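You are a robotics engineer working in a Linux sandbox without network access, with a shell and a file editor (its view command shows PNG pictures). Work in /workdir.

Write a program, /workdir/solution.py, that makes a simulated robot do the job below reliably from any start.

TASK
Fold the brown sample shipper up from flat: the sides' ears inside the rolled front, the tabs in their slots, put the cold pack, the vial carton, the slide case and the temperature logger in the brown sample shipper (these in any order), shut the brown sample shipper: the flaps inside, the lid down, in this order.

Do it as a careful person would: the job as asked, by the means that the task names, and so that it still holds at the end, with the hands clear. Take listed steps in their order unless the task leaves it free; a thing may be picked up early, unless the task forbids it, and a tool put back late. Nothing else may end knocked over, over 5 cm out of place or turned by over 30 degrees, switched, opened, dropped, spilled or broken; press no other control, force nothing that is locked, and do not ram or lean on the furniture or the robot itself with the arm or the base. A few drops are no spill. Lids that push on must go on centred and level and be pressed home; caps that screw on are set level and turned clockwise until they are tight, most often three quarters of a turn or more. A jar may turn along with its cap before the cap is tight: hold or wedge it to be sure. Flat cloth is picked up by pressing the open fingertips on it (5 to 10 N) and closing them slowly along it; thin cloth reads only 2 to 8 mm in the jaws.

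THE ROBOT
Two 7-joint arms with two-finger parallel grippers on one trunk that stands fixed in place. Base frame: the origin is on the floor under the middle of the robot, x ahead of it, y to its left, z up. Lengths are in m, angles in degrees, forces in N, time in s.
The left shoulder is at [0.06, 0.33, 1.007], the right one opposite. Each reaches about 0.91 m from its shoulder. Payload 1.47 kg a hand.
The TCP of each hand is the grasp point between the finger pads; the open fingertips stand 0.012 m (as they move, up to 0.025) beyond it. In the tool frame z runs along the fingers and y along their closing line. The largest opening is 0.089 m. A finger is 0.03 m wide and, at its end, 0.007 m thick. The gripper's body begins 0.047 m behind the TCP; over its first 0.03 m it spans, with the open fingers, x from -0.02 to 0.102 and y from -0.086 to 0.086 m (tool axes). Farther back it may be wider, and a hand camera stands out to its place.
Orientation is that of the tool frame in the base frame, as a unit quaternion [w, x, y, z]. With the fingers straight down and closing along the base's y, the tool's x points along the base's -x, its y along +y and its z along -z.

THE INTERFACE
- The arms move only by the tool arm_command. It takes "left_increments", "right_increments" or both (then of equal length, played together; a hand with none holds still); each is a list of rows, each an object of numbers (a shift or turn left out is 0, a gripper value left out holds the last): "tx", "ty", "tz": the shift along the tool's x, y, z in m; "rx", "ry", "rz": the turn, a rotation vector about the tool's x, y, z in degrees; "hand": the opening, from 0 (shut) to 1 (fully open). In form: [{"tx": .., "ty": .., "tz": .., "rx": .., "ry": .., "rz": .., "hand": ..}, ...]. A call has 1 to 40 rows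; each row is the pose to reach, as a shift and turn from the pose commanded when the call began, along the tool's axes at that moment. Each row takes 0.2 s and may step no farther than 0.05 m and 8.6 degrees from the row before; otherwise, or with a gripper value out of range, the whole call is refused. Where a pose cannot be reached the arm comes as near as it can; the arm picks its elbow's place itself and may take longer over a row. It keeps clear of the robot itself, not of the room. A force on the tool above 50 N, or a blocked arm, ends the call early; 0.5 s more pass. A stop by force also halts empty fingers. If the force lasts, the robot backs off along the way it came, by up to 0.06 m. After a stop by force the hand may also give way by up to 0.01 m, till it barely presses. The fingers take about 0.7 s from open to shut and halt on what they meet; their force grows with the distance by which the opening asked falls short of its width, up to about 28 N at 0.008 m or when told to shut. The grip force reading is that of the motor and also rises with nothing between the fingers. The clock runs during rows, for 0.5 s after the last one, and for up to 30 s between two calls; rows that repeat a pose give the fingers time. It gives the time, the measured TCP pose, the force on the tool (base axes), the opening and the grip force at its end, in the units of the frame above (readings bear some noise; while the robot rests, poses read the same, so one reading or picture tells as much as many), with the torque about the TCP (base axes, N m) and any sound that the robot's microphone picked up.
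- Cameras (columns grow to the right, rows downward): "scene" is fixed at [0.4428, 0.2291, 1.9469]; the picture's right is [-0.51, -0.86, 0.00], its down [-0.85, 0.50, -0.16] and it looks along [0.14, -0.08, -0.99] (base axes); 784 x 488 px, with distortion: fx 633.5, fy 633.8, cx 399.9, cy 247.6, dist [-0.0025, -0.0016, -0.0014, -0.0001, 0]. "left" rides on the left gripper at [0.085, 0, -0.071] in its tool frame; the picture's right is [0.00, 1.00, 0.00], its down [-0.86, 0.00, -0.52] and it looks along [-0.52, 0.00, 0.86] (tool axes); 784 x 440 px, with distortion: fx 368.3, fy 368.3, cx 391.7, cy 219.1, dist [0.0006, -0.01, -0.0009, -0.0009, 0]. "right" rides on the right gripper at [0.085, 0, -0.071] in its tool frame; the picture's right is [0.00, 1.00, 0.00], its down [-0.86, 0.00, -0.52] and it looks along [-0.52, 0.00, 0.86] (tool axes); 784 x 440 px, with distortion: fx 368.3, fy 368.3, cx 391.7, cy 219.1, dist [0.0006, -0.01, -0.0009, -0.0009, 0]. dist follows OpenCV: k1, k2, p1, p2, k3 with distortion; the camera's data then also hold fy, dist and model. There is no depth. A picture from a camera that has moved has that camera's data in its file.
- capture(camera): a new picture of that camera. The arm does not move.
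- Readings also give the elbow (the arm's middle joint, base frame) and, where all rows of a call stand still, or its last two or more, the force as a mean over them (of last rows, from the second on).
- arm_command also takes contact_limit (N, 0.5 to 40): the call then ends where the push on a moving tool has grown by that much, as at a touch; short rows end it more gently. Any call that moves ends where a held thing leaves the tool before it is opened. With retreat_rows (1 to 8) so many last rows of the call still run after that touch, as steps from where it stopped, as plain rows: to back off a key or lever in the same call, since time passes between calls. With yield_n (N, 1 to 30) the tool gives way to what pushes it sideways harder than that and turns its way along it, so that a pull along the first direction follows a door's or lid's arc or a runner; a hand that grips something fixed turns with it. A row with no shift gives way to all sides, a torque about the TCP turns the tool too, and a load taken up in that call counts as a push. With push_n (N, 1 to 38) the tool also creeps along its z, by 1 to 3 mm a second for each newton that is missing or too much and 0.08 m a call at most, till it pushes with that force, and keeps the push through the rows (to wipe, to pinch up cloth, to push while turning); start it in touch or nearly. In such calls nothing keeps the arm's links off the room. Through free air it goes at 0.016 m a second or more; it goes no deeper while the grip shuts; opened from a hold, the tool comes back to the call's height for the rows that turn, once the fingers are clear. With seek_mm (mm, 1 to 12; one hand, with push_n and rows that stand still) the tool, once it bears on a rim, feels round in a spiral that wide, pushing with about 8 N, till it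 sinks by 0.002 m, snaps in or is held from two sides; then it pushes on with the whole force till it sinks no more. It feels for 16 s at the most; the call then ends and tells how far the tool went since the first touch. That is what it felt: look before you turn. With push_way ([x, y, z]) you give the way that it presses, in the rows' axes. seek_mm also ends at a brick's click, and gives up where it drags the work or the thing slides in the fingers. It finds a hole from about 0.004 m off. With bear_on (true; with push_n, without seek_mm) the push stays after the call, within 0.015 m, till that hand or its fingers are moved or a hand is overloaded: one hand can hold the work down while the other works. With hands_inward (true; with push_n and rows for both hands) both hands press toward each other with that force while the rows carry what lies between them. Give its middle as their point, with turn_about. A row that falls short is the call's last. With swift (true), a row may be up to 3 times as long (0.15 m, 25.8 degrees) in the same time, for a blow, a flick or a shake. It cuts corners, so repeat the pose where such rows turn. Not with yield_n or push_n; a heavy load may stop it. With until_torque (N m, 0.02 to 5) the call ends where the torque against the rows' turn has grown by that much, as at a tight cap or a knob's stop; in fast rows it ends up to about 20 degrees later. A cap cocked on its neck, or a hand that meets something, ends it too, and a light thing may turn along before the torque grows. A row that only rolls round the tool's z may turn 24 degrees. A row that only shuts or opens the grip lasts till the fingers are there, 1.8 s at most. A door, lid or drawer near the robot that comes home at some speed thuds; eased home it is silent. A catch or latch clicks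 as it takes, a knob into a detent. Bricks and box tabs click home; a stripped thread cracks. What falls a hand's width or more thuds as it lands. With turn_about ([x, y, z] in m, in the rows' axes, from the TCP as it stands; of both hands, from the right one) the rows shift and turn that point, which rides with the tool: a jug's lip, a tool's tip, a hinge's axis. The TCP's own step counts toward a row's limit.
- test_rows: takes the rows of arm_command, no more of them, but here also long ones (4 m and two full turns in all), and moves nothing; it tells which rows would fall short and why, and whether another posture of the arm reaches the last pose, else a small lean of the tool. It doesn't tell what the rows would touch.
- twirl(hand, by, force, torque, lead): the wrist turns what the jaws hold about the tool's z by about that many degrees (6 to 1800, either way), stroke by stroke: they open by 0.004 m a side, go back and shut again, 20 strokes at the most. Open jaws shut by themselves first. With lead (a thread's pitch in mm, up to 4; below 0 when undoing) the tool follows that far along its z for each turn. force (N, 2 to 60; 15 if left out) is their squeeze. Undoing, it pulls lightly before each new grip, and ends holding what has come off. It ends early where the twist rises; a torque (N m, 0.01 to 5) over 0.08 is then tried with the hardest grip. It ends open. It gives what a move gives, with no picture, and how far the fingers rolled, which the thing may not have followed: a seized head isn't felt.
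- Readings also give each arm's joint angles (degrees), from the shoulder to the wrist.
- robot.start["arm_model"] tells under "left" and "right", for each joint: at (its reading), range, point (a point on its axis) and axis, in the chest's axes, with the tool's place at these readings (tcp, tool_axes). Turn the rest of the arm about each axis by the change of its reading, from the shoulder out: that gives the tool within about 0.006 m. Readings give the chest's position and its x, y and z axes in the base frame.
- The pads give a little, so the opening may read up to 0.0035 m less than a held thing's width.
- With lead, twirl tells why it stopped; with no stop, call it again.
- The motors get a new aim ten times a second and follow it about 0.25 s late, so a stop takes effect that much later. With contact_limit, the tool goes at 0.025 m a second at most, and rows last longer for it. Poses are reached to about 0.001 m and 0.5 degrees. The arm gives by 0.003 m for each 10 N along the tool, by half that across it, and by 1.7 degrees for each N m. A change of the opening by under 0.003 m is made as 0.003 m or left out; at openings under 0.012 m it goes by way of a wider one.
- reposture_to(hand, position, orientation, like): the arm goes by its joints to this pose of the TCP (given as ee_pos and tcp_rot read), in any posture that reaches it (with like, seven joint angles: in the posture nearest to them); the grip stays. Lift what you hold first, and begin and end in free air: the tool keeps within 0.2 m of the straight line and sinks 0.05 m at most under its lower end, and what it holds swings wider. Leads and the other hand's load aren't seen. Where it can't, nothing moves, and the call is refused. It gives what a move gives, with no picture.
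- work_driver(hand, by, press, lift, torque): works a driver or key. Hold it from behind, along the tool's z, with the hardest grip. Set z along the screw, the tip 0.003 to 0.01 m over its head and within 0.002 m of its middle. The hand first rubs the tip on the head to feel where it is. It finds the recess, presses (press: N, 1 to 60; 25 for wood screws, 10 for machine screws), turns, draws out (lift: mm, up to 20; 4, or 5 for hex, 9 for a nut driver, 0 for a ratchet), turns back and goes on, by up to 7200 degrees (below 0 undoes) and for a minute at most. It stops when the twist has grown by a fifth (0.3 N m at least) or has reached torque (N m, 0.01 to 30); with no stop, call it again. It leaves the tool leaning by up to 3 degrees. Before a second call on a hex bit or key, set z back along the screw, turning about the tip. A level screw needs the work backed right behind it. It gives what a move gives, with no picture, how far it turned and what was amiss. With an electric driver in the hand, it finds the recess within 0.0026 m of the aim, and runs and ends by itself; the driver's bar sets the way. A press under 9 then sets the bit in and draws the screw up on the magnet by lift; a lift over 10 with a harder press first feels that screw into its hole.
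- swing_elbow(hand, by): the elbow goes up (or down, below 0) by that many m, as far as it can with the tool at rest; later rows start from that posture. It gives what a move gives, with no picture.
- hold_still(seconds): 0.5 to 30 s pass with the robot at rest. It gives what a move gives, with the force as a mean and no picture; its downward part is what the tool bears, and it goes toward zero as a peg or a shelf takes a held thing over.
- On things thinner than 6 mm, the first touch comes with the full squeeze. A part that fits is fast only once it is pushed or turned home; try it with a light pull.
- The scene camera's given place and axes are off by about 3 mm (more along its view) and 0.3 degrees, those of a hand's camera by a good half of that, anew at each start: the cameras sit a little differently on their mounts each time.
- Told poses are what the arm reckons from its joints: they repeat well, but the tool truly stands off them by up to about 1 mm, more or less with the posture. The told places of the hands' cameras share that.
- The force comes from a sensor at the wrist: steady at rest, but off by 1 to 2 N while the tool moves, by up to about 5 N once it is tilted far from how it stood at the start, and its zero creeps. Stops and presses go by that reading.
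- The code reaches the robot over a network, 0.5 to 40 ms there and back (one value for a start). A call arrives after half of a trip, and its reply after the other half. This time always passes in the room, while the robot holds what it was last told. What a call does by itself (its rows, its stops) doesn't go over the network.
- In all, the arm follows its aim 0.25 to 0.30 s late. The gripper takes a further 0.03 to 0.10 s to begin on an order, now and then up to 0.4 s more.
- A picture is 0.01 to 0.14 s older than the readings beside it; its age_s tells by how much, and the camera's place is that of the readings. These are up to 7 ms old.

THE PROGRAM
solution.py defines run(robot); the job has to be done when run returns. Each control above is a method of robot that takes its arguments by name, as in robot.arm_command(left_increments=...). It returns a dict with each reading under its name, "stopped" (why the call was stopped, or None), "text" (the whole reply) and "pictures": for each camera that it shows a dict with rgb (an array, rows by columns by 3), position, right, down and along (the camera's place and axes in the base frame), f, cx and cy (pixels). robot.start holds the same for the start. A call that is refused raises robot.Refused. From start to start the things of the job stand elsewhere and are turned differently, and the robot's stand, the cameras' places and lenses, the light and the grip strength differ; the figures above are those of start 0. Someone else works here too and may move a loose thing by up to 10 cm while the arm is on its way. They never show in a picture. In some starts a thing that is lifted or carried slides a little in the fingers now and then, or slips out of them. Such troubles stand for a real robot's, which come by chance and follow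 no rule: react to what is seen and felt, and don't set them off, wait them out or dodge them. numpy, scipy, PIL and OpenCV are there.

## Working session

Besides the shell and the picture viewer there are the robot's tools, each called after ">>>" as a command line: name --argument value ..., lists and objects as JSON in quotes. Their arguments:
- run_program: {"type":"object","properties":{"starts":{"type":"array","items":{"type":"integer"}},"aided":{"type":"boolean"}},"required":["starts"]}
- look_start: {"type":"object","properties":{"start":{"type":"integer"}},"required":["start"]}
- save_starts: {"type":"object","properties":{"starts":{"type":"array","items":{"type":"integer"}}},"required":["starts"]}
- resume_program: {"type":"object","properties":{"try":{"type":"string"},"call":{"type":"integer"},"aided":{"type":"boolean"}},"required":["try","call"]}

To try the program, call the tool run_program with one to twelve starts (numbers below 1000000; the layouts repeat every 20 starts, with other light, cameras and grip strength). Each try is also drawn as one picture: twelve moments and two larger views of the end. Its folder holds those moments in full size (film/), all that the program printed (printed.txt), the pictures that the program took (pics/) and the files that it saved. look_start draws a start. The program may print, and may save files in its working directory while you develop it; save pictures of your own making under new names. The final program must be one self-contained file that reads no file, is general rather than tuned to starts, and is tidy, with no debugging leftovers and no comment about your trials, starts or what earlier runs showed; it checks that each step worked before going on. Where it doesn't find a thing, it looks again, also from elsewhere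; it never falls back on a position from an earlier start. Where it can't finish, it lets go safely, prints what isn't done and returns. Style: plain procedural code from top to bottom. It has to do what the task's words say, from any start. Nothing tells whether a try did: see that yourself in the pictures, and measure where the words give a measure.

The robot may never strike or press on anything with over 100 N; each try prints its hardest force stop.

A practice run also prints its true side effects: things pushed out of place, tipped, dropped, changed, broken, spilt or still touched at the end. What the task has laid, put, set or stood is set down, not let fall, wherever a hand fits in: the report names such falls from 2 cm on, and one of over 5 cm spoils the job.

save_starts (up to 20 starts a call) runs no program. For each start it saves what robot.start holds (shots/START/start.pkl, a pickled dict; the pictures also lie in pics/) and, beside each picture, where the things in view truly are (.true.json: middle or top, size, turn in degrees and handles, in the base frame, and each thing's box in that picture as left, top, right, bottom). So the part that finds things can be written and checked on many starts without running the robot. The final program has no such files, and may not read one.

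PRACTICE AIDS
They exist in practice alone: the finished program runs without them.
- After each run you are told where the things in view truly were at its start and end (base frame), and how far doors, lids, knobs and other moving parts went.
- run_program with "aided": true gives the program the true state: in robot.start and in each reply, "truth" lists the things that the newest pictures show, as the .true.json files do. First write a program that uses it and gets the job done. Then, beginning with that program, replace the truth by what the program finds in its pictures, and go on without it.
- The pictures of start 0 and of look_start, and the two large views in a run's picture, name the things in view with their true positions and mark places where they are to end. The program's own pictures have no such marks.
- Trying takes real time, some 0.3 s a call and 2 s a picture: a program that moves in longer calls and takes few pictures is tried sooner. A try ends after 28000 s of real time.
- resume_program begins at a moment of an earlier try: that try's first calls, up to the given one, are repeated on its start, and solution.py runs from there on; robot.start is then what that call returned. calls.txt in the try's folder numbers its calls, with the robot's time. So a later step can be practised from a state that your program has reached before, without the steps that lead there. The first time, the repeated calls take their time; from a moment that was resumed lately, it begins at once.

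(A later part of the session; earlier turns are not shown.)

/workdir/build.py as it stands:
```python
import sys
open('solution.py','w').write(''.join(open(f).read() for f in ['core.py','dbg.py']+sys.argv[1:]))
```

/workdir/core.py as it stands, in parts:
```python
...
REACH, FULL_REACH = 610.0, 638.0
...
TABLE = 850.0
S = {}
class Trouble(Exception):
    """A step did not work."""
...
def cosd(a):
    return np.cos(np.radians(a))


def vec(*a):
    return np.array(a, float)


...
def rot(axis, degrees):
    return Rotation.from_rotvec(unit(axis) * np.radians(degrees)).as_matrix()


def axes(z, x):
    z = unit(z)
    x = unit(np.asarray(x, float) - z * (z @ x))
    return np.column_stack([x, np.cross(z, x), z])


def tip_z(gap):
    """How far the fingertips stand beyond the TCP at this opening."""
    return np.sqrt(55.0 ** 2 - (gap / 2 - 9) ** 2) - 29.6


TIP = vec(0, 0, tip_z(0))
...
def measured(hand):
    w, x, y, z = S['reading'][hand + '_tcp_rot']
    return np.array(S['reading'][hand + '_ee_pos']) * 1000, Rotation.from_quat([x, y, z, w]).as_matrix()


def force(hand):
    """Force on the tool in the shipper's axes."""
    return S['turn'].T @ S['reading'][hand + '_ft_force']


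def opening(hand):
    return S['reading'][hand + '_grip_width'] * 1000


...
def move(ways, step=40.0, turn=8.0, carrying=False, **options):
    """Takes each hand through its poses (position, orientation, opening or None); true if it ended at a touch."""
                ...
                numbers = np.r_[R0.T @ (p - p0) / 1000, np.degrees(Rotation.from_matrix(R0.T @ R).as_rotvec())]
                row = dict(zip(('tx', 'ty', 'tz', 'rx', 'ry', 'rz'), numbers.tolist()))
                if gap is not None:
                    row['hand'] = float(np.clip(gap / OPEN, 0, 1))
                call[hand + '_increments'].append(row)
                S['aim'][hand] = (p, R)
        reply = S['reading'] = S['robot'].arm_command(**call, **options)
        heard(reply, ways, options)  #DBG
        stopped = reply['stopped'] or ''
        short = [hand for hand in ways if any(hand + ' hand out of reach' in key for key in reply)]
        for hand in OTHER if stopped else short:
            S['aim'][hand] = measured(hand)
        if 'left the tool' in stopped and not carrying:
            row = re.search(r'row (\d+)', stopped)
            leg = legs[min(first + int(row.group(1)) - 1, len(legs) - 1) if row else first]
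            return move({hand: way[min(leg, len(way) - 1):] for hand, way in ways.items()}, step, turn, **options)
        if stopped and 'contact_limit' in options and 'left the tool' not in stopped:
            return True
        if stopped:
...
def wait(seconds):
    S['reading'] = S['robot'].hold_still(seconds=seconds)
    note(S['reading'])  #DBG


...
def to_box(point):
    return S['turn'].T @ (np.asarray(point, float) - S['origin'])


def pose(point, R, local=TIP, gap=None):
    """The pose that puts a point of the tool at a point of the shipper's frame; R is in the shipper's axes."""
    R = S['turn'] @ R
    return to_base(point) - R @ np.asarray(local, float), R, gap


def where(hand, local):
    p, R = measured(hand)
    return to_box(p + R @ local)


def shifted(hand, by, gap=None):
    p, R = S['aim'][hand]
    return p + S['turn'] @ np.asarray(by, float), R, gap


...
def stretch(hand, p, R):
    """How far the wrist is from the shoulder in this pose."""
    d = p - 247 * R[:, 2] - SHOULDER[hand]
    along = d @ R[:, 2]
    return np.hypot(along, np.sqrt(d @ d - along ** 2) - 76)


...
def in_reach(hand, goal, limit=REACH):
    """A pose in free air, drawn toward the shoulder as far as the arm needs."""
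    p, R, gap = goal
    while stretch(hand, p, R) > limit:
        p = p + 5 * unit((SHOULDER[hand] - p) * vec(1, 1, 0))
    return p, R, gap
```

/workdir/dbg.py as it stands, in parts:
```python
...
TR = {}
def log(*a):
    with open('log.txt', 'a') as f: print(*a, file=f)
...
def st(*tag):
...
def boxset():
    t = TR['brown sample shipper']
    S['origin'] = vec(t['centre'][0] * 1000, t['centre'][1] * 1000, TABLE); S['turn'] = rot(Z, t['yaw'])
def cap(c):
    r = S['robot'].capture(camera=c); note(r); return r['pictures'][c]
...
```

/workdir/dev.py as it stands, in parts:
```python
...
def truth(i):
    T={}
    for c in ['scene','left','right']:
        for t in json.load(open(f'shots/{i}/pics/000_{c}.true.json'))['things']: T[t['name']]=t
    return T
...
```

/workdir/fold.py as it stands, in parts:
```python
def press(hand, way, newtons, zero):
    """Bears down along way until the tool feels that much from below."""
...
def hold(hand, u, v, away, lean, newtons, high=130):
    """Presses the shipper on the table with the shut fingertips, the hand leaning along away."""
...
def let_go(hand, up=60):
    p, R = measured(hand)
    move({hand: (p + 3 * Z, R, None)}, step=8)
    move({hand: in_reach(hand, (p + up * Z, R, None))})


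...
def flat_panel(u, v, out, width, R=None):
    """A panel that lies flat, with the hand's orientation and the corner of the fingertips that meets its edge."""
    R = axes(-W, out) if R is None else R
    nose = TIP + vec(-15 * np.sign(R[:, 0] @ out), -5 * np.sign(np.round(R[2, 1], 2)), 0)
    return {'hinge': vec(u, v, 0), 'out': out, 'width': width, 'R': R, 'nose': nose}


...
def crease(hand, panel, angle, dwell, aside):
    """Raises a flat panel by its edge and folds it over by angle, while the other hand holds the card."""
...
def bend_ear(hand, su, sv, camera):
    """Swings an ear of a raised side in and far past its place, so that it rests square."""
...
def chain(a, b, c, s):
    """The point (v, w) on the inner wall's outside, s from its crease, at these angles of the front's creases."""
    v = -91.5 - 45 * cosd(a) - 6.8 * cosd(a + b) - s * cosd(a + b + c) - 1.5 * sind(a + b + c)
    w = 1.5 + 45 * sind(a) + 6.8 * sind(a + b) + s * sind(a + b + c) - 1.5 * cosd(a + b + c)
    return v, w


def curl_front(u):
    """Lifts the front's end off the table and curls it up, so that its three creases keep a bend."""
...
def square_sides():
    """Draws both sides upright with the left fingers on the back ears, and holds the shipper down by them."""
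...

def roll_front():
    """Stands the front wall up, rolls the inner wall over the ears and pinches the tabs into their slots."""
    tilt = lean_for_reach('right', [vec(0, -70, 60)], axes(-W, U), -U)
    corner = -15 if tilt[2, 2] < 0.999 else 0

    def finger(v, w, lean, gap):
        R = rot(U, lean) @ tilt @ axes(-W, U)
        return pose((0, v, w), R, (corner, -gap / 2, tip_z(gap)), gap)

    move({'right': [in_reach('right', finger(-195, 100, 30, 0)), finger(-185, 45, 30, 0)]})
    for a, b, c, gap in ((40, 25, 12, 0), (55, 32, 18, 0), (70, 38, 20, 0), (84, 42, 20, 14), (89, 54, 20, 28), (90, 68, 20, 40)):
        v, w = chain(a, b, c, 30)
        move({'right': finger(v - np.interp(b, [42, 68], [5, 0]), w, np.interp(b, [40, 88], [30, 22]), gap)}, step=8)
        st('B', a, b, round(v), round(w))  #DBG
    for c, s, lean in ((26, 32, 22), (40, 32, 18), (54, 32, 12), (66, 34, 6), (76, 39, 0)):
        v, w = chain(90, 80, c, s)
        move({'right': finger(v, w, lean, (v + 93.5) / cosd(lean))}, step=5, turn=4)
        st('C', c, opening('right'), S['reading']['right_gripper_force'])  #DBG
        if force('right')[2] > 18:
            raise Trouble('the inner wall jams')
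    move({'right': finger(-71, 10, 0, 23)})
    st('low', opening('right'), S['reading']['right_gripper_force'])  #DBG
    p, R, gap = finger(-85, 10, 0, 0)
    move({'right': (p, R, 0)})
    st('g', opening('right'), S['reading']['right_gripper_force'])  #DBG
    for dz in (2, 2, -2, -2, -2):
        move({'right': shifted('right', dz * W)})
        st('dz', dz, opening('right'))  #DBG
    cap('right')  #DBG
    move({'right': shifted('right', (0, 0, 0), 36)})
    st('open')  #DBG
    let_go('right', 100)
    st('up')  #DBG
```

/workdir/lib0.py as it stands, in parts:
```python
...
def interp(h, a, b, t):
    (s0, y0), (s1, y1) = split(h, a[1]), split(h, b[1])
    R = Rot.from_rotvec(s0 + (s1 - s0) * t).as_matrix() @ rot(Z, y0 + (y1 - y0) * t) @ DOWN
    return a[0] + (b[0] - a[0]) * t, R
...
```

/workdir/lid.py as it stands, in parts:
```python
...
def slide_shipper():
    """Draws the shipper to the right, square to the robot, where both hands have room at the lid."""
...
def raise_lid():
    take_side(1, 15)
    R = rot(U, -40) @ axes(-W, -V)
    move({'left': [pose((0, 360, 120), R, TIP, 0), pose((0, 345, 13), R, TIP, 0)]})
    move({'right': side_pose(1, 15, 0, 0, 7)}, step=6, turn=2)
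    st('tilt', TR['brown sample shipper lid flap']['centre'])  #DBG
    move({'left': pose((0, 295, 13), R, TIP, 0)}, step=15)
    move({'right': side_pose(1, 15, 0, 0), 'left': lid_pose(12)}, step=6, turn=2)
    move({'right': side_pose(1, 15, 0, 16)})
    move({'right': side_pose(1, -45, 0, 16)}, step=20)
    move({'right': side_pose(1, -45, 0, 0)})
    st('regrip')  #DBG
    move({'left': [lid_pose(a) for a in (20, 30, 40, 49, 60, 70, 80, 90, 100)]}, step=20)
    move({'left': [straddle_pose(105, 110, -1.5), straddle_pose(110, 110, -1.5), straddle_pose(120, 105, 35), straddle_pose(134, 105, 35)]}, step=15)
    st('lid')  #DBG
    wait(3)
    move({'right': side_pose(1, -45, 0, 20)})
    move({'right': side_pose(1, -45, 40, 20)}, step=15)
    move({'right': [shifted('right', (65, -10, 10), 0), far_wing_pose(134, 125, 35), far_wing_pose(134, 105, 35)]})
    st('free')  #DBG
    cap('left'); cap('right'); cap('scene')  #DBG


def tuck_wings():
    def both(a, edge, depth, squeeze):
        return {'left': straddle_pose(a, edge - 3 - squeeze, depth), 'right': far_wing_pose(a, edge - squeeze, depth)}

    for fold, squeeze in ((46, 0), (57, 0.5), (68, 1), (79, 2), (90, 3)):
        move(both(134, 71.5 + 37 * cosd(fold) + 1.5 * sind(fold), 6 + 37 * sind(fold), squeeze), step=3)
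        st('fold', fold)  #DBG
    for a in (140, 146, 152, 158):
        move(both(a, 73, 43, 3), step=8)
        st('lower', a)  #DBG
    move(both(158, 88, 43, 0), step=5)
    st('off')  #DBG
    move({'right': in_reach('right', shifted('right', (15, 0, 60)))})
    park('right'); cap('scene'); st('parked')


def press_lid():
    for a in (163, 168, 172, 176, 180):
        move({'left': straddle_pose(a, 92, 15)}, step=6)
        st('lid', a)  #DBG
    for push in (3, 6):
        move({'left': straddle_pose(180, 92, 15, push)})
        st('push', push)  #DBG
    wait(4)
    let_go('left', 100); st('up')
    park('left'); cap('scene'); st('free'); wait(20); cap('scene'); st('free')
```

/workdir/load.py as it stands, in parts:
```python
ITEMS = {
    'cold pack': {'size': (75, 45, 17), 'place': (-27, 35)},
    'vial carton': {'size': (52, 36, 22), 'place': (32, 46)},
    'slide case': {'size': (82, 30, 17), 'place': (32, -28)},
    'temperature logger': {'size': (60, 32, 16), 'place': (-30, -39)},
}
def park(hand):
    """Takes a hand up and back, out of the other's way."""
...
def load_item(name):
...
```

```bash
cd /workdir && cat > an3.py <<'E'
exec(open('core.py').read())
import dev
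np.set_printoptions(precision=0, suppress=True, linewidth=200)
for i in range(20):
    T=dev.truth(i); t=T['brown sample shipper']
    S['origin']=vec(t['centre'][0]*1000,t['centre'][1]*1000,TABLE); S['turn']=rot(Z,t['yaw'])
    a=stretch('right',*pose((0,-55,52),axes(-W,U))[:2]); b=stretch('right',*pose((110,-125,20),axes(-W,-V))[:2]); c=stretch('right',*pose((0,-100,45),axes(-W,-V))[:2])
    its=[]
    for n in ('cold pack','vial carton','slide case','temperature logger'):
        k=[x for x in T if n in x]
        if not k: its.append(None); continue
        q=T[k[0]]; cen=to_box(np.array(q['centre'])*1000); R=S['turn'].T@rot(Z,q['yaw']); s=np.array(q['size'])*500
        cs=np.array([cen+R@vec(x*s[0],y*s[1],0) for x in(-1,1) for y in(-1,1)])
        its.append((round(cen[0]),round(cs[:,1].max())))
    print(i,S['origin'][:2],round(t['yaw']),'roll %d ear %d'%(a,b),its)
print(T.keys())
E
python3 an3.py
```

```text
0 [583. 273.] 0 roll 701 ear 729 [(-49, -358), (-19, -257), (45, -284), (147, -259)]
1 [572. 222.] -2 roll 657 ear 686 [(-112, -207), (-44, -223), (75, -240), (145, -232)]
2 [428.  86.] 9 roll 476 ear 526 [(-93, -243), (-1, -247), (55, -243), (126, -177)]
3 [475. 199.] -21 roll 568 ear 543 [(4, -245), (99, -223), (152, -189), (198, -130)]
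4 [608.  73.] 18 roll 612 ear 698 [(-172, -218), (-83, -199), (-39, -277), (46, -260)]
5 [552.  96.] -19 roll 553 ear 558 [(20, -249), (143, -142), (154, -227), (261, -223)]
6 [526. 113.] -7 roll 551 ear 577 [(-62, -249), (18, -261), (86, -255), (155, -259)]
7 [453. 109.] 25 roll 521 ear 599 [(-170, -150), (-109, -214), (-65, -259), (61, -269)]
8 [405.  64.] -29 roll 427 ear 393 [(70, -236), (135, -194), (202, -190), (245, -119)]
9 [517.  77.] -4 roll 525 ear 562 [(-75, -274), (9, -229), (73, -236), (162, -220)]
10 [552. 216.] 2 roll 642 ear 677 [(-26, -291), (-51, -209), (67, -234), (140, -217)]
11 [364. 125.] -4 roll 455 ear 461 [(-10, -205), (66, -187), (133, -167), (214, -187)]
12 [403.  91.] 12 roll 465 ear 516 [(-143, -155), (-69, -208), (17, -231), (105, -300)]
13 [384. 196.] -15 roll 516 ear 490 [(18, -234), (102, -240), (168, -223), (237, -249)]
14 [479. 132.] -20 roll 524 ear 511 [(7, -287), (66, -222), (143, -241), (219, -214)]
15 [475. 188.] -14 roll 563 ear 555 [(-47, -232), (34, -237), (111, -209), (179, -195)]
16 [471. 171.] -19 roll 546 ear 529 [(67, -300), (-15, -213), (131, -172), (239, -184)]
17 [489.  71.] -25 roll 489 ear 476 [(104, -222), (106, -146), (164, -143), (241, -81)]
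18 [373. 161.] 11 roll 496 ear 532 [(-96, -185), (-23, -265), (54, -234), (131, -266)]
19 [465. 198.] 0 roll 571 ear 593 [(-51, -196), (41, -254), (106, -299), (180, -298)]
dict_keys(['brown sample shipper', 'cold pack', 'brown sample shipper inside', 'vial carton', 'slide case', 'temperature logger', 'brown sample shipper left side', 'brown sample shipper inner wall', 'brown sample shipper left front ear', 'brown sample shipper wall top', 'brown sample shipper left back ear', 'brown sample shipper front wall', 'brown sample shipper back wall', 'brown sample shipper right side', 'brown sample shipper right front ear', 'brown sample shipper left lid wing'])
```

```bash
cd /workdir && python3 - <<'E'
s=open('fold.py').read()
i=s.index('def roll_front')
s=s[:i]+'''def roll_front():
    """Stands the front wall up, rolls the inner wall over the ears and pinches it against the front wall."""
    for slant in range(0, 31, 2):
        if stretch('right', *pose((0, -55, 52), rot(V, -slant) @ axes(-W, U))[:2]) < FULL_REACH - 5:
            break

    def finger(v, w, lean, gap):
        return pose((0, v, w), rot(U, lean) @ rot(V, -slant) @ axes(-W, U), (-15 if slant else 0, -gap / 2, tip_z(gap)), gap)

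    move({'right': [in_reach('right', finger(-195, 100, 30, 0)), finger(-185, 45, 30, 0)]})
    for a, b, c, gap in ((40, 25, 12, 0), (55, 32, 18, 0), (70, 38, 20, 0), (84, 42, 20, 14), (89, 54, 20, 28), (90, 68, 20, 40)):
        v, w = chain(a, b, c, 30)
        move({'right': finger(v - np.interp(b, [42, 68], [5, 0]), w, np.interp(b, [40, 88], [30, 22]), gap)}, step=8)
        st('B', a, b, round(v), round(w))  #DBG
    for c, s, lean in ((26, 32, 22), (40, 32, 18), (54, 32, 12), (66, 34, 6), (76, 39, 0)):
        v, w = chain(90, 80, c, s)
        move({'right': finger(v, w, lean, (v + 93.5) / cosd(lean))}, step=5, turn=4)
        st('C', c, opening('right'), S['reading']['right_gripper_force'])  #DBG
        if force('right')[2] > 18:
            raise Trouble('the inner wall jams')
    move({'right': finger(-71, 10, 0, 23)})
    move({'right': finger(-85, 10, 0, 0)})
    st('g', opening('right'), S['reading']['right_gripper_force'])  #DBG
    return slant


def seat_tabs(slant):
    """Presses on the rolled front with the left hand while the right one works the tabs into their slots."""
    let_go('left', 70)
    R, corner = rot(U, -10) @ rot(V, -max(30, 26 + slant)) @ axes(-W, -U), TIP + vec(15, 0, 0)
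    move({'left': [pose((-62, 0, 130), R, corner, 0), pose((-62, -70, 75), R, corner), pose((-62, -85.5, 56), R, corner)]})
    zero, S['clicks'] = force('left')[2], 0
    for newtons in (24, 30, 34):
        move({'right': shifted('right', (0, 0, 0), 10)})
        press('left', -W, newtons, zero)
        st('pressed', where('left', corner))  #DBG
        move({'right': shifted('right', (0, 0, 0), 0)})
        st('shut', where('left', corner), opening('right'))  #DBG
        move({'right': shifted('right', (0, 0, 0), 12)})
        st('light', where('left', corner), opening('right'), S['clicks'])  #DBG
        if S['clicks'] >= 2:
            break
    p, R = measured('left')
    move({'left': (p - 60 * R[:, 2], R, None)})
    move({'right': shifted('right', (0, 0, 0), 36)})
    move({'right': shifted('right', (0, 20, 0), 80)})
    let_go('right', 100)
    st('up')  #DBG
    if S['clicks'] < 2:
        raise Trouble('the tabs did not click home')
'''
open('fold.py','w').write(s)
s=open('core.py').read()
s=s.replace("""        stopped = reply['stopped'] or ''
""","""        stopped = reply['stopped'] or ''
        S['clicks'] = S.get('clicks', 0) + str(reply.get('heard', '')).count('click')
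""")
open('core.py','w').write(s)
s=open('lid.py').read()
s=s.replace("park('right'); cap('scene'); st('parked')","park('right')")
s=s.replace("""    let_go('left', 100); st('up')
    park('left'); cap('scene'); st('free'); wait(20); cap('scene'); st('free')""","""    let_go('left', 100)
    park('left')""")
s=s.replace("    cap('left'); cap('right'); cap('scene')  #DBG\n","")
open('lid.py','w').write(s)
E
cat > j1.py <<'E'
def air(hand, *goals):
    move({hand: [in_reach(hand, pose(point, axes(-W, camera), gap=0)) for point, camera in goals]})
def find_item(name):
    park('left'); park('right')
    cap('scene'); t = TR[name]
    return to_box(np.array(t['centre']) * 1000) * (1, 1, 0), S['turn'].T @ rot(Z, t['yaw']) @ X
def mark(tag):
    log('=====', tag, S['reading']['t'])
def fold_job():
    air('left', ((-130, 60, 200), -U))
    hold('right', 25, -15, -V, 40, 27); boxset()
    crease('left', flat_panel(-76.5, -10, -U, 44.5), 142, 4, 30 * V); boxset()
    bend_ear('left', -1, 1, -U)
    air('left', ((-50, 170, 130), -U), ((110, 150, 130), -U))
    let_go('right', 20); boxset(); mark('far side')
    hold('right', -30, -35, -V, 40, 27, high=20); boxset()
    crease('left', flat_panel(76.5, -15, U, 44.5, rot(U, -30) @ axes(-W, -U)), 142, 4, 25 * V); boxset()
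    bend_ear('left', 1, 1, -U)
    air('left', ((0, 150, 170), -V))
    let_go('right', 100)
    air('right', ((40, -200, 160), -V)); boxset(); mark('front ears')
    hold('left', 0, 35, V, 30, 24); boxset()
    bend_ear('right', 1, -1, -V)
    air('right', ((0, -170, 130), -V))
    bend_ear('right', -1, -1, -V); boxset(); mark('curl')
    curl_front(0); boxset()
    let_go('left', 110); boxset(); mark('roll')
    square_sides(); boxset()
    seat_tabs(roll_front())
def load_job():
    mark('load'); park('left'); park('right'); cap('scene'); boxset()
    for name in ITEMS:
        try: load_item(name)
        except TypeError: log('NO PLAN', name)
def wings_job():
    mark('slide'); park('left'); cap('scene'); boxset()
    slide_shipper(); boxset()
    hold('right', 25, 215, -V, 40, 29); boxset()
    air('left', ((-130, 260, 200), -U))
    crease('left', flat_panel(-71.5, 235, -U, 37), 96, 0, 0 * V); boxset()
    air('left', ((-50, 330, 130), -U), ((110, 330, 130), -U))
    let_go('right', 20); boxset(); mark('far wing')
    hold('right', -15, 195, -V, 40, 29, high=20); boxset()
    crease('left', flat_panel(71.5, 220, U, 37, rot(U, -30) @ axes(-W, -U)), 96, 0, 20 * V); boxset()
    air('left', ((0, 380, 130), V)); mark('flap')
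    crease('left', flat_panel(0, 309.5, V, 36), 170, 5, 0 * V)
    let_go('right', 100)
def lid_job():
    mark('lid'); cap('scene'); boxset()
    raise_lid(); tuck_wings(); press_lid()
    cap('scene'); st('free'); wait(10); cap('scene'); st('free')
def job():
    fold_job(); load_job(); wings_job(); lid_job()
E
python3 build.py fold.py load.py lid.py j1.py && python3 -c "import solution"
```

```text
(no output)
```

>>> run_program --starts '[0,4,11,8,18,5]' --aided true

```text
start 0: the program ran to its end; ended at 159 s after 103 calls; force stops 0; side effects: shipper is still touched; shipper inner is still touched; picture: runs/043_start0/film.png
truly, at the start (base frame, m): brown sample shipper middle [0.583, 0.273, 0.851], turned 0.0 degrees; cold pack middle [0.534, -0.124, 0.858], turned -85.0 degrees; brown sample shipper inside top [0.583, 0.274, 0.853], turned 0.0 degrees; vial carton middle [0.564, -0.013, 0.861], turned 33.0 degrees; slide case middle [0.628, -0.052, 0.858], turned -91.0 degrees; temperature logger middle [0.73, -0.019, 0.858], turned -74.0 degrees; brown sample shipper left front ear middle [0.483, 0.156, 0.851], turned to -0.0 degrees (shut 90.0, open 0.0); brown sample shipper left side middle [0.483, 0.273, 0.851], turned to 0.0 degrees (shut 90.0, open 0.0); thumb nut middle [0.501, -0.403, 0.876], turned -90.0 degrees; brown sample shipper left back ear middle [0.484, 0.387, 0.851], turned to 0.0 degrees (shut 90.0, open 0.0); brown sample shipper front wall middle [0.582, 0.158, 0.851], turned to -0.0 degrees (shut 90.0, open 0.0); brown sample shipper wall top middle [0.582, 0.132, 0.851], turned to 0.0 degrees (shut 90.0, open 0.0); brown sample shipper inner wall middle [0.581, 0.107, 0.851], turned to 0.0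 degrees (shut 90.0, open 0.0); purple vial middle [0.501, -0.445, 0.876], turned -90.0 degrees; thumb nut middle [0.585, -0.403, 0.876], turned -90.0 degrees; red vial middle [0.543, -0.445, 0.876], turned -90.0 degrees
truly, at the end (base frame, m): brown sample shipper middle [0.583, 0.274, 0.851], turned 1.0 degrees; cold pack middle [0.534, -0.124, 0.858], turned -85.0 degrees; brown sample shipper inside top [0.583, 0.276, 0.853], turned 1.0 degrees; slide case middle [0.628, -0.052, 0.858], turned -91.0 degrees; temperature logger middle [0.73, -0.019, 0.858], turned -74.0 degrees; brown sample shipper inner wall middle [0.585, 0.147, 0.912], turned to 31.0 degrees (shut 90.0, open 0.0); brown sample shipper wall top middle [0.585, 0.149, 0.887], turned to 12.3 degrees (shut 90.0, open 0.0); brown sample shipper left back ear middle [0.523, 0.36, 0.88], turned to 93.8 degrees (shut 90.0, open 0.0); brown sample shipper right back ear middle [0.641, 0.362, 0.88], turned to 92.8 degrees (shut 90.0, open 0.0); brown sample shipper front wall middle [0.585, 0.167, 0.868], turned to 45.9 degrees (shut 90.0, open 0.0); brown sample shipper back wall middle [0.581, 0.389, 0.852], turned to 0.2 degrees (shut 90.0, open 0.0); brown sample shipper left side middle [0.5, 0.273, 0.873], turned to 72.6 degrees (shut 90.0, open 0.0); brown sample shipper right side middle [0.666, 0.276, 0.873], turned to 72.5 degrees (shut 90.0, open 0.0); brown sample shipper left front ear middle [0.529, 0.186, 0.881], turned to 92.0 degrees (shut 90.0, open 0.0); brown sample shipper right front ear middle [0.641, 0.189, 0.882], turned to 93.2 degrees (shut 90.0, open 0.0); used pipette tip middle [0.717, 0.143, 0.853], turned -160.0 degrees
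truly, parts that move: brown sample shipper left front ear turns from 90 (shut) to 0 (open) degrees: -0 at the start, -11.1 to 162.6 on the way, 92 at the end; brown sample shipper left side turns from 90 (shut) to 0 (open) degrees: 0 at the start, 0 to 139.7 on the way, 72.6 at the end; brown sample shipper left back ear turns from 90 (shut) to 0 (open) degrees: 0 at the start, -11.1 to 165.8 on the way, 93.8 at the end; brown sample shipper front wall turns from 90 (shut) to 0 (open) degrees: -0 at the start, -0.1 to 45.9 on the way, 45.9 at the end; brown sample shipper wall top turns from 90 (shut) to 0 (open) degrees: 0 at the start, 0 to 16.2 on the way, 12.3 at the end; brown sample shipper inner wall turns from 90 (shut) to 0 (open) degrees: 0 at the start, 0 to 39.2 on the way, 31 at the end; brown sample shipper back wall turns from 90 (shut) to 0 (open) degrees: -0 at the start, -0 to 0.2 on the way, 0.2 at the end; brown sample shipper left lid wing turns from 90 (shut) to 0 (open) degrees: 0 at the start, 0 to 0 on the way, 0 at the end
FAIL the right hand cannot reach

start 4: the program ran to its end; ended at 222 s after 140 calls; force stops 0; side effects: shipper front is still touched; shipper inner is still touched; picture: runs/043_start4/film.png
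truly, at the start (base frame, m): brown sample shipper middle [0.608, 0.073, 0.851], turned 18.0 degrees; cold pack middle [0.524, -0.224, 0.858], turned 112.0 degrees; brown sample shipper inside top [0.608, 0.075, 0.853], turned 18.0 degrees; vial carton middle [0.6, -0.172, 0.861], turned -99.0 degrees; slide case middle [0.67, -0.244, 0.858], turned -84.0 degrees; temperature logger middle [0.742, -0.19, 0.858], turned -78.0 degrees; brown sample shipper left back ear middle [0.479, 0.15, 0.851], turned to 0.0 degrees (shut 90.0, open 0.0); brown sample shipper left side middle [0.514, 0.042, 0.851], turned to 0.0 degrees (shut 90.0, open 0.0); brown sample shipper left lid wing middle [0.453, 0.26, 0.851], turned to 0.0 degrees (shut 90.0, open 0.0); brown sample shipper back wall middle [0.573, 0.182, 0.851], turned to -0.0 degrees (shut 90.0, open 0.0); brown sample shipper lid middle [0.539, 0.285, 0.851], turned to 0.0 degrees (shut 90.0, open 0.0); brown sample shipper left front ear middle [0.55, -0.069, 0.851], turned to -0.0 degrees (shut 90.0, open 0.0); brown sample shipper front wall middle [0.644, -0.036, 0.851], turned to -0.0 degrees (shut 90.0, open 0.0); brown sample shipper right back ear middle [0.667, 0.212, 0.851], turned to 0.0 degrees (shut 90.0, open 0.0); brown sample shipper lid flap middle [0.507, 0.384, 0.851], turned to 0.0 degrees (shut 90.0, open 0.0); brown sample shipper wall top middle [0.652, -0.06, 0.851], turned to 0.0 degrees (shut 90.0, open 0.0)
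truly, at the end (base frame, m): brown sample shipper middle [0.606, 0.078, 0.852], turned 20.0 degrees; cold pack middle [0.524, -0.224, 0.858], turned 112.0 degrees; brown sample shipper inside top [0.606, 0.08, 0.853], turned 20.0 degrees; vial carton middle [0.6, -0.172, 0.861], turned -99.0 degrees; slide case middle [0.67, -0.244, 0.858], turned -84.0 degrees; temperature logger middle [0.742, -0.19, 0.858], turned -78.0 degrees; brown sample shipper inner wall middle [0.635, -0.002, 0.878], turned to 120.5 degrees (shut 90.0, open 0.0); brown sample shipper front wall middle [0.637, -0.008, 0.874], turned to 90.6 degrees (shut 90.0, open 0.0); brown sample shipper wall top middle [0.636, -0.005, 0.898], turned to 58.9 degrees (shut 90.0, open 0.0); brown sample shipper right front ear middle [0.681, 0.011, 0.874], turned to 90.0 degrees (shut 90.0, open 0.0); brown sample shipper right side middle [0.678, 0.104, 0.874], turned to 90.9 degrees (shut 90.0, open 0.0); brown sample shipper left side middle [0.535, 0.052, 0.874], turned to 91.0 degrees (shut 90.0, open 0.0); brown sample shipper left back ear middle [0.529, 0.142, 0.874], turned to 94.7 degrees (shut 90.0, open 0.0); used pipette tip middle [0.767, -0.007, 0.853], turned -160.0 degrees; brown sample shipper right back ear middle [0.624, 0.177, 0.874], turned to 92.9 degrees (shut 90.0, open 0.0); brown sample shipper back wall middle [0.567, 0.186, 0.852], turned to -0.3 degrees (shut 90.0, open 0.0)
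truly, parts that move: brown sample shipper left back ear turns from 90 (shut) to 0 (open) degrees: 0 at the start, -7 to 164.6 on the way, 94.7 at the end; brown sample shipper left side turns from 90 (shut) to 0 (open) degrees: 0 at the start, 0 to 137.8 on the way, 91 at the end; brown sample shipper left lid wing turns from 90 (shut) to 0 (open) degrees: 0 at the start, 0 to 0 on the way, -0 at the end; brown sample shipper back wall turns from 90 (shut) to 0 (open) degrees: -0 at the start, -0.3 to 0.2 on the way, -0.3 at the end; brown sample shipper lid turns from 90 (shut) to 0 (open) degrees: 0 at the start, -0.1 to 0 on the way, -0.1 at the end; brown sample shipper left front ear turns from 90 (shut) to 0 (open) degrees: -0 at the start, -7 to 161.1 on the way, 89.9 at the end; brown sample shipper front wall turns from 90 (shut) to 0 (open) degrees: -0 at the start, -0 to 90.7 on the way, 90.6 at the end; brown sample shipper right back ear turns from 90 (shut) to 0 (open) degrees: 0 at the start, -0.9 to 163.4 on the way, 92.9 at the end
FAIL the left hand cannot reach

start 11: the program ran to its end; ended at 171 s after 114 calls; force stops 0; side effects: shipper is still touched; picture: runs/043_start11/film.png
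truly, at the start (base frame, m): brown sample shipper middle [0.364, 0.125, 0.851], turned -4.0 degrees; cold pack middle [0.337, -0.121, 0.858], turned -80.0 degrees; brown sample shipper inside top [0.364, 0.127, 0.853], turned -4.0 degrees; vial carton middle [0.415, -0.096, 0.861], turned -148.0 degrees; slide case middle [0.482, -0.094, 0.858], turned -81.0 degrees; temperature logger middle [0.562, -0.109, 0.858], turned -105.0 degrees; brown sample shipper inner wall middle [0.354, -0.04, 0.851], turned to 0.0 degrees (shut 90.0, open 0.0); brown sample shipper right side middle [0.463, 0.119, 0.851], turned to 0.0 degrees (shut 90.0, open 0.0); brown sample shipper front wall middle [0.357, 0.011, 0.851], turned to -0.0 degrees (shut 90.0, open 0.0); brown sample shipper wall top middle [0.355, -0.015, 0.851], turned to 0.0 degrees (shut 90.0, open 0.0); brown sample shipper left side middle [0.265, 0.131, 0.851], turned to -0.0 degrees (shut 90.0, open 0.0); brown sample shipper right front ear middle [0.455, 0.003, 0.851], turned to -0.0 degrees (shut 90.0, open 0.0); brown sample shipper back wall middle [0.371, 0.239, 0.851], turned to -0.0 degrees (shut 90.0, open 0.0); brown sample shipper left front ear middle [0.258, 0.015, 0.851], turned to -0.0 degrees (shut 90.0, open 0.0); brown sample shipper right back ear middle [0.469, 0.233, 0.851], turned to 0.0 degrees (shut 90.0, open 0.0); hand pipette middle [0.64, -0.35, 0.985], turned -90.0 degrees
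truly, at the end (base frame, m): brown sample shipper middle [0.37, 0.125, 0.851], turned -4.0 degrees; cold pack middle [0.333, -0.104, 0.858], turned -103.0 degrees; brown sample shipper inside top [0.37, 0.126, 0.853], turned -4.0 degrees; vial carton middle [0.415, -0.096, 0.861], turned -148.0 degrees; slide case middle [0.482, -0.094, 0.858], turned -81.0 degrees; temperature logger middle [0.562, -0.109, 0.858], turned -105.0 degrees; brown sample shipper wall top middle [0.361, -0.015, 0.852], turned to 0.1 degrees (shut 90.0, open 0.0); brown sample shipper inner wall middle [0.359, -0.041, 0.852], turned to -0.1 degrees (shut 90.0, open 0.0); brown sample shipper front wall middle [0.362, 0.01, 0.851], turned to -0.0 degrees (shut 90.0, open 0.0); brown sample shipper left front ear middle [0.308, 0.042, 0.882], turned to 94.1 degrees (shut 90.0, open 0.0); brown sample shipper right front ear middle [0.42, 0.033, 0.882], turned to 90.5 degrees (shut 90.0, open 0.0); brown sample shipper left back ear middle [0.316, 0.215, 0.881], turned to 93.8 degrees (shut 90.0, open 0.0); brown sample shipper right side middle [0.453, 0.119, 0.873], turned to 72.0 degrees (shut 90.0, open 0.0); brown sample shipper left side middle [0.286, 0.13, 0.873], turned to 71.8 degrees (shut 90.0, open 0.0); brown sample shipper back wall middle [0.377, 0.239, 0.852], turned to 0.2 degrees (shut 90.0, open 0.0); brown sample shipper lid middle [0.384, 0.347, 0.852], turned to -0.2 degrees (shut 90.0, open 0.0)
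truly, parts that move: brown sample shipper inner wall turns from 90 (shut) to 0 (open) degrees: 0 at the start, -0.1 to 0.3 on the way, -0.1 at the end; brown sample shipper right side turns from 90 (shut) to 0 (open) degrees: 0 at the start, 0 to 136.6 on the way, 72 at the end; brown sample shipper front wall turns from 90 (shut) to 0 (open) degrees: -0 at the start, -0.1 to 0.2 on the way, -0 at the end; brown sample shipper wall top turns from 90 (shut) to 0 (open) degrees: 0 at the start, -0.2 to 0.1 on the way, 0.1 at the end; brown sample shipper left side turns from 90 (shut) to 0 (open) degrees: -0 at the start, -0.2 to 138.6 on the way, 71.8 at the end; brown sample shipper right front ear turns from 90 (shut) to 0 (open) degrees: -0 at the start, -4.4 to 159.9 on the way, 90.5 at the end; brown sample shipper back wall turns from 90 (shut) to 0 (open) degrees: -0 at the start, -0 to 0.3 on the way, 0.2 at the end; brown sample shipper left front ear turns from 90 (shut) to 0 (open) degrees: -0 at the start, -8.6 to 163.3 on the way, 94.1 at the end
FAIL a panel slips off the finger

start 8: the program ran to its end; ended at 70 s after 52 calls; force stops 0; side effects: shipper is still touched; picture: runs/043_start8/film.png
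truly, at the start (base frame, m): brown sample shipper middle [0.405, 0.064, 0.851], turned -29.0 degrees; cold pack middle [0.331, -0.214, 0.858], turned -138.0 degrees; brown sample shipper inside top [0.406, 0.065, 0.853], turned -29.0 degrees; vial carton middle [0.414, -0.199, 0.861], turned -83.0 degrees; slide case middle [0.469, -0.238, 0.858], turned 87.0 degrees; temperature logger middle [0.551, -0.178, 0.858], turned 162.0 degrees; brown sample shipper right front ear middle [0.436, -0.086, 0.851], turned to -0.0 degrees (shut 90.0, open 0.0); brown sample shipper inner wall middle [0.326, -0.081, 0.851], turned to 0.0 degrees (shut 90.0, open 0.0); sample pot cap middle [0.619, -0.146, 0.901], turned -90.0 degrees; brown sample shipper wall top middle [0.338, -0.059, 0.851], turned to 0.0 degrees (shut 90.0, open 0.0); brown sample shipper left side middle [0.318, 0.112, 0.851], turned to 0.0 degrees (shut 90.0, open 0.0); brown sample shipper front wall middle [0.351, -0.036, 0.851], turned to -0.0 degrees (shut 90.0, open 0.0); brown sample shipper back wall middle [0.46, 0.164, 0.851], turned to -0.0 degrees (shut 90.0, open 0.0); sample pot middle [0.619, -0.146, 0.877], turned -90.0 degrees; brown sample shipper left back ear middle [0.373, 0.211, 0.851], turned to 0.0 degrees (shut 90.0, open 0.0); brown sample shipper right side middle [0.492, 0.016, 0.851], turned to 0.0 degrees (shut 90.0, open 0.0)
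truly, at the end (base frame, m): brown sample shipper middle [0.406, 0.067, 0.851], turned -28.0 degrees; cold pack middle [0.331, -0.214, 0.858], turned -138.0 degrees; brown sample shipper inside top [0.407, 0.068, 0.853], turned -28.0 degrees; vial carton middle [0.414, -0.199, 0.861], turned -83.0 degrees; slide case middle [0.469, -0.238, 0.858], turned 87.0 degrees; temperature logger middle [0.551, -0.178, 0.858], turned 162.0 degrees; brown sample shipper right side middle [0.493, 0.02, 0.855], turned to 9.8 degrees (shut 90.0, open 0.0); brown sample shipper left side middle [0.334, 0.106, 0.873], turned to 75.0 degrees (shut 90.0, open 0.0); brown sample shipper front wall middle [0.352, -0.034, 0.852], turned to 0.0 degrees (shut 90.0, open 0.0); used pipette tip middle [0.567, -0.057, 0.853], turned -160.0 degrees; brown sample shipper wall top middle [0.34, -0.057, 0.852], turned to -0.0 degrees (shut 90.0, open 0.0); brown sample shipper right back ear middle [0.547, 0.12, 0.855], turned to 0.1 degrees (shut 90.0, open 0.0); brown sample shipper left back ear middle [0.396, 0.17, 0.88], turned to 94.7 degrees (shut 90.0, open 0.0); brown sample shipper inner wall middle [0.328, -0.079, 0.852], turned to -0.0 degrees (shut 90.0, open 0.0); brown sample shipper right front ear middle [0.438, -0.083, 0.855], turned to 0.0 degrees (shut 90.0, open 0.0); glass vial middle [0.67, 0.003, 0.943], turned -75.0 degrees
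truly, parts that move: brown sample shipper right front ear turns from 90 (shut) to 0 (open) degrees: -0 at the start, -0 to -0 on the way, 0 at the end; brown sample shipper inner wall turns from 90 (shut) to 0 (open) degrees: 0 at the start, 0 to 0 on the way, -0 at the end; brown sample shipper wall top turns from 90 (shut) to 0 (open) degrees: 0 at the start, 0 to 0 on the way, -0 at the end; brown sample shipper left side turns from 90 (shut) to 0 (open) degrees: 0 at the start, 0 to 140 on the way, 75 at the end; brown sample shipper front wall turns from 90 (shut) to 0 (open) degrees: -0 at the start, -0 to -0 on the way, 0 at the end; brown sample shipper back wall turns from 90 (shut) to 0 (open) degrees: -0 at the start, -0 to 0.1 on the way, 0 at the end; brown sample shipper left back ear turns from 90 (shut) to 0 (open) degrees: 0 at the start, -11.8 to 166 on the way, 94.7 at the end; brown sample shipper right side turns from 90 (shut) to 0 (open) degrees: 0 at the start, 0 to 27.7 on the way, 9.8 at the end
FAIL stopped in row 2 (left hand): the arm was blocked (forearm on something outside); the commanded pose is now the measured one

start 18: the program ran to its end; ended at 214 s after 137 calls; force stops 0; side effects: shipper front is still touched; shipper inner is still touched; picture: runs/043_start18/film.png
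truly, at the start (base frame, m): brown sample shipper middle [0.373, 0.161, 0.851], turned 11.0 degrees; cold pack middle [0.322, -0.082, 0.858], turned -117.0 degrees; brown sample shipper inside top [0.372, 0.162, 0.853], turned 11.0 degrees; vial carton middle [0.406, -0.13, 0.861], turned -76.0 degrees; slide case middle [0.479, -0.101, 0.858], turned -93.0 degrees; temperature logger middle [0.559, -0.108, 0.858], turned 85.0 degrees; brown sample shipper left side middle [0.275, 0.142, 0.851], turned to 0.0 degrees (shut 90.0, open 0.0); brown sample shipper front wall middle [0.395, 0.049, 0.851], turned to -0.0 degrees (shut 90.0, open 0.0); brown sample shipper right side middle [0.47, 0.18, 0.851], turned to 0.0 degrees (shut 90.0, open 0.0); brown sample shipper wall top middle [0.4, 0.023, 0.851], turned to 0.0 degrees (shut 90.0, open 0.0); brown sample shipper back wall middle [0.351, 0.273, 0.851], turned to -0.0 degrees (shut 90.0, open 0.0); brown sample shipper left front ear middle [0.298, 0.027, 0.851], turned to -0.0 degrees (shut 90.0, open 0.0); brown sample shipper right front ear middle [0.492, 0.065, 0.851], turned to -0.0 degrees (shut 90.0, open 0.0); brown sample shipper inner wall middle [0.404, -0.002, 0.851], turned to 0.0 degrees (shut 90.0, open 0.0); brown sample shipper left back ear middle [0.254, 0.253, 0.851], turned to 0.0 degrees (shut 90.0, open 0.0); brown sample shipper right back ear middle [0.448, 0.291, 0.851], turned to 0.0 degrees (shut 90.0, open 0.0)
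truly, at the end (base frame, m): brown sample shipper middle [0.378, 0.166, 0.851], turned 10.0 degrees; cold pack middle [0.322, -0.082, 0.858], turned -117.0 degrees; brown sample shipper inside top [0.378, 0.168, 0.853], turned 10.0 degrees; vial carton middle [0.406, -0.13, 0.861], turned -76.0 degrees; slide case middle [0.479, -0.101, 0.858], turned -93.0 degrees; temperature logger middle [0.559, -0.108, 0.858], turned 85.0 degrees; brown sample shipper wall top middle [0.394, 0.079, 0.897], turned to 81.9 degrees (shut 90.0, open 0.0); brown sample shipper inner wall middle [0.393, 0.088, 0.876], turned to 83.5 degrees (shut 90.0, open 0.0); brown sample shipper front wall middle [0.395, 0.076, 0.874], turned to 88.8 degrees (shut 90.0, open 0.0); brown sample shipper left front ear middle [0.346, 0.071, 0.875], turned to 89.9 degrees (shut 90.0, open 0.0); brown sample shipper right front ear middle [0.442, 0.088, 0.875], turned to 89.9 degrees (shut 90.0, open 0.0); brown sample shipper left side middle [0.302, 0.153, 0.874], turned to 88.6 degrees (shut 90.0, open 0.0); brown sample shipper right side middle [0.454, 0.18, 0.874], turned to 88.6 degrees (shut 90.0, open 0.0); brown sample shipper left back ear middle [0.312, 0.242, 0.875], turned to 94.6 degrees (shut 90.0, open 0.0); brown sample shipper right back ear middle [0.414, 0.26, 0.875], turned to 95.0 degrees (shut 90.0, open 0.0); brown sample shipper back wall middle [0.358, 0.279, 0.851], turned to 0.0 degrees (shut 90.0, open 0.0)
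truly, parts that move: brown sample shipper left side turns from 90 (shut) to 0 (open) degrees: 0 at the start, 0 to 138.6 on the way, 88.6 at the end; brown sample shipper front wall turns from 90 (shut) to 0 (open) degrees: -0 at the start, -0.1 to 90.7 on the way, 88.8 at the end; brown sample shipper right side turns from 90 (shut) to 0 (open) degrees: 0 at the start, 0 to 136.6 on the way, 88.6 at the end; brown sample shipper wall top turns from 90 (shut) to 0 (open) degrees: 0 at the start, 0 to 97.9 on the way, 81.9 at the end; brown sample shipper back wall turns from 90 (shut) to 0 (open) degrees: -0 at the start, -0 to 0.2 on the way, 0 at the end; brown sample shipper left front ear turns from 90 (shut) to 0 (open) degrees: -0 at the start, -8.6 to 164.2 on the way, 89.9 at the end; brown sample shipper right front ear turns from 90 (shut) to 0 (open) degrees: -0 at the start, -4.5 to 160.5 on the way, 89.9 at the end; brown sample shipper inner wall turns from 90 (shut) to 0 (open) degrees: 0 at the start, 0 to 83.5 on the way, 83.5 at the end
FAIL the left hand cannot reach

start 5: the program ran to its end; ended at 213 s after 137 calls; force stops 0; side effects: shipper front is still touched; shipper inner is still touched; picture: runs/043_start5/film.png
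truly, at the start (base frame, m): brown sample shipper middle [0.552, 0.096, 0.851], turned -19.0 degrees; cold pack middle [0.476, -0.185, 0.858], turned -97.0 degrees; brown sample shipper inside top [0.553, 0.097, 0.853], turned -19.0 degrees; vial carton middle [0.631, -0.115, 0.861], turned -78.0 degrees; slide case middle [0.609, -0.21, 0.858], turned -90.0 degrees; temperature logger middle [0.715, -0.231, 0.858], turned -121.0 degrees; brown sample shipper left side middle [0.458, 0.128, 0.851], turned to 0.0 degrees (shut 90.0, open 0.0); brown sample shipper left front ear middle [0.421, 0.017, 0.851], turned to -0.0 degrees (shut 90.0, open 0.0); brown sample shipper left back ear middle [0.495, 0.235, 0.851], turned to 0.0 degrees (shut 90.0, open 0.0); brown sample shipper front wall middle [0.515, -0.012, 0.851], turned to -0.0 degrees (shut 90.0, open 0.0); brown sample shipper wall top middle [0.507, -0.037, 0.851], turned to 0.0 degrees (shut 90.0, open 0.0); brown sample shipper inner wall middle [0.498, -0.061, 0.851], turned to 0.0 degrees (shut 90.0, open 0.0); brown sample shipper back wall middle [0.589, 0.204, 0.851], turned to -0.0 degrees (shut 90.0, open 0.0); brown sample shipper left lid wing middle [0.54, 0.339, 0.851], turned to 0.0 degrees (shut 90.0, open 0.0); brown sample shipper right side middle [0.646, 0.064, 0.851], turned to 0.0 degrees (shut 90.0, open 0.0); brown sample shipper right front ear middle [0.608, -0.047, 0.851], turned to -0.0 degrees (shut 90.0, open 0.0)
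truly, at the end (base frame, m): brown sample shipper middle [0.557, 0.101, 0.852], turned -18.0 degrees; cold pack middle [0.476, -0.185, 0.858], turned -97.0 degrees; brown sample shipper inside top [0.558, 0.103, 0.853], turned -18.0 degrees; vial carton middle [0.631, -0.115, 0.861], turned -78.0 degrees; slide case middle [0.609, -0.21, 0.858], turned -90.0 degrees; temperature logger middle [0.715, -0.231, 0.858], turned -121.0 degrees; brown sample shipper inner wall middle [0.531, 0.02, 0.876], turned to 109.4 degrees (shut 90.0, open 0.0); brown sample shipper wall top middle [0.53, 0.017, 0.898], turned to 70.7 degrees (shut 90.0, open 0.0); brown sample shipper front wall middle [0.529, 0.014, 0.874], turned to 90.1 degrees (shut 90.0, open 0.0); brown sample shipper left front ear middle [0.484, 0.032, 0.875], turned to 89.6 degrees (shut 90.0, open 0.0); brown sample shipper right front ear middle [0.577, 0.002, 0.875], turned to 89.6 degrees (shut 90.0, open 0.0); brown sample shipper left side middle [0.484, 0.125, 0.874], turned to 88.3 degrees (shut 90.0, open 0.0); brown sample shipper right side middle [0.631, 0.077, 0.874], turned to 88.3 degrees (shut 90.0, open 0.0); brown sample shipper left back ear middle [0.535, 0.2, 0.875], turned to 93.0 degrees (shut 90.0, open 0.0); brown sample shipper right back ear middle [0.633, 0.168, 0.875], turned to 93.5 degrees (shut 90.0, open 0.0); brown sample shipper back wall middle [0.592, 0.21, 0.852], turned to 0.0 degrees (shut 90.0, open 0.0)
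truly, parts that move: brown sample shipper left side turns from 90 (shut) to 0 (open) degrees: 0 at the start, 0 to 139.6 on the way, 88.3 at the end; brown sample shipper left front ear turns from 90 (shut) to 0 (open) degrees: -0 at the start, -10.9 to 163.1 on the way, 89.6 at the end; brown sample shipper left back ear turns from 90 (shut) to 0 (open) degrees: 0 at the start, -10.9 to 165.8 on the way, 93 at the end; brown sample shipper front wall turns from 90 (shut) to 0 (open) degrees: -0 at the start, -0.1 to 90.7 on the way, 90.1 at the end; brown sample shipper wall top turns from 90 (shut) to 0 (open) degrees: 0 at the start, 0 to 97.5 on the way, 70.7 at the end; brown sample shipper inner wall turns from 90 (shut) to 0 (open) degrees: 0 at the start, 0 to 110 on the way, 109.4 at the end; brown sample shipper back wall turns from 90 (shut) to 0 (open) degrees: -0 at the start, -0 to 0.2 on the way, 0 at the end; brown sample shipper left lid wing turns from 90 (shut) to 0 (open) degrees: 0 at the start, 0 to 0 on the way, 0 at the end
FAIL the left hand cannot reach
```

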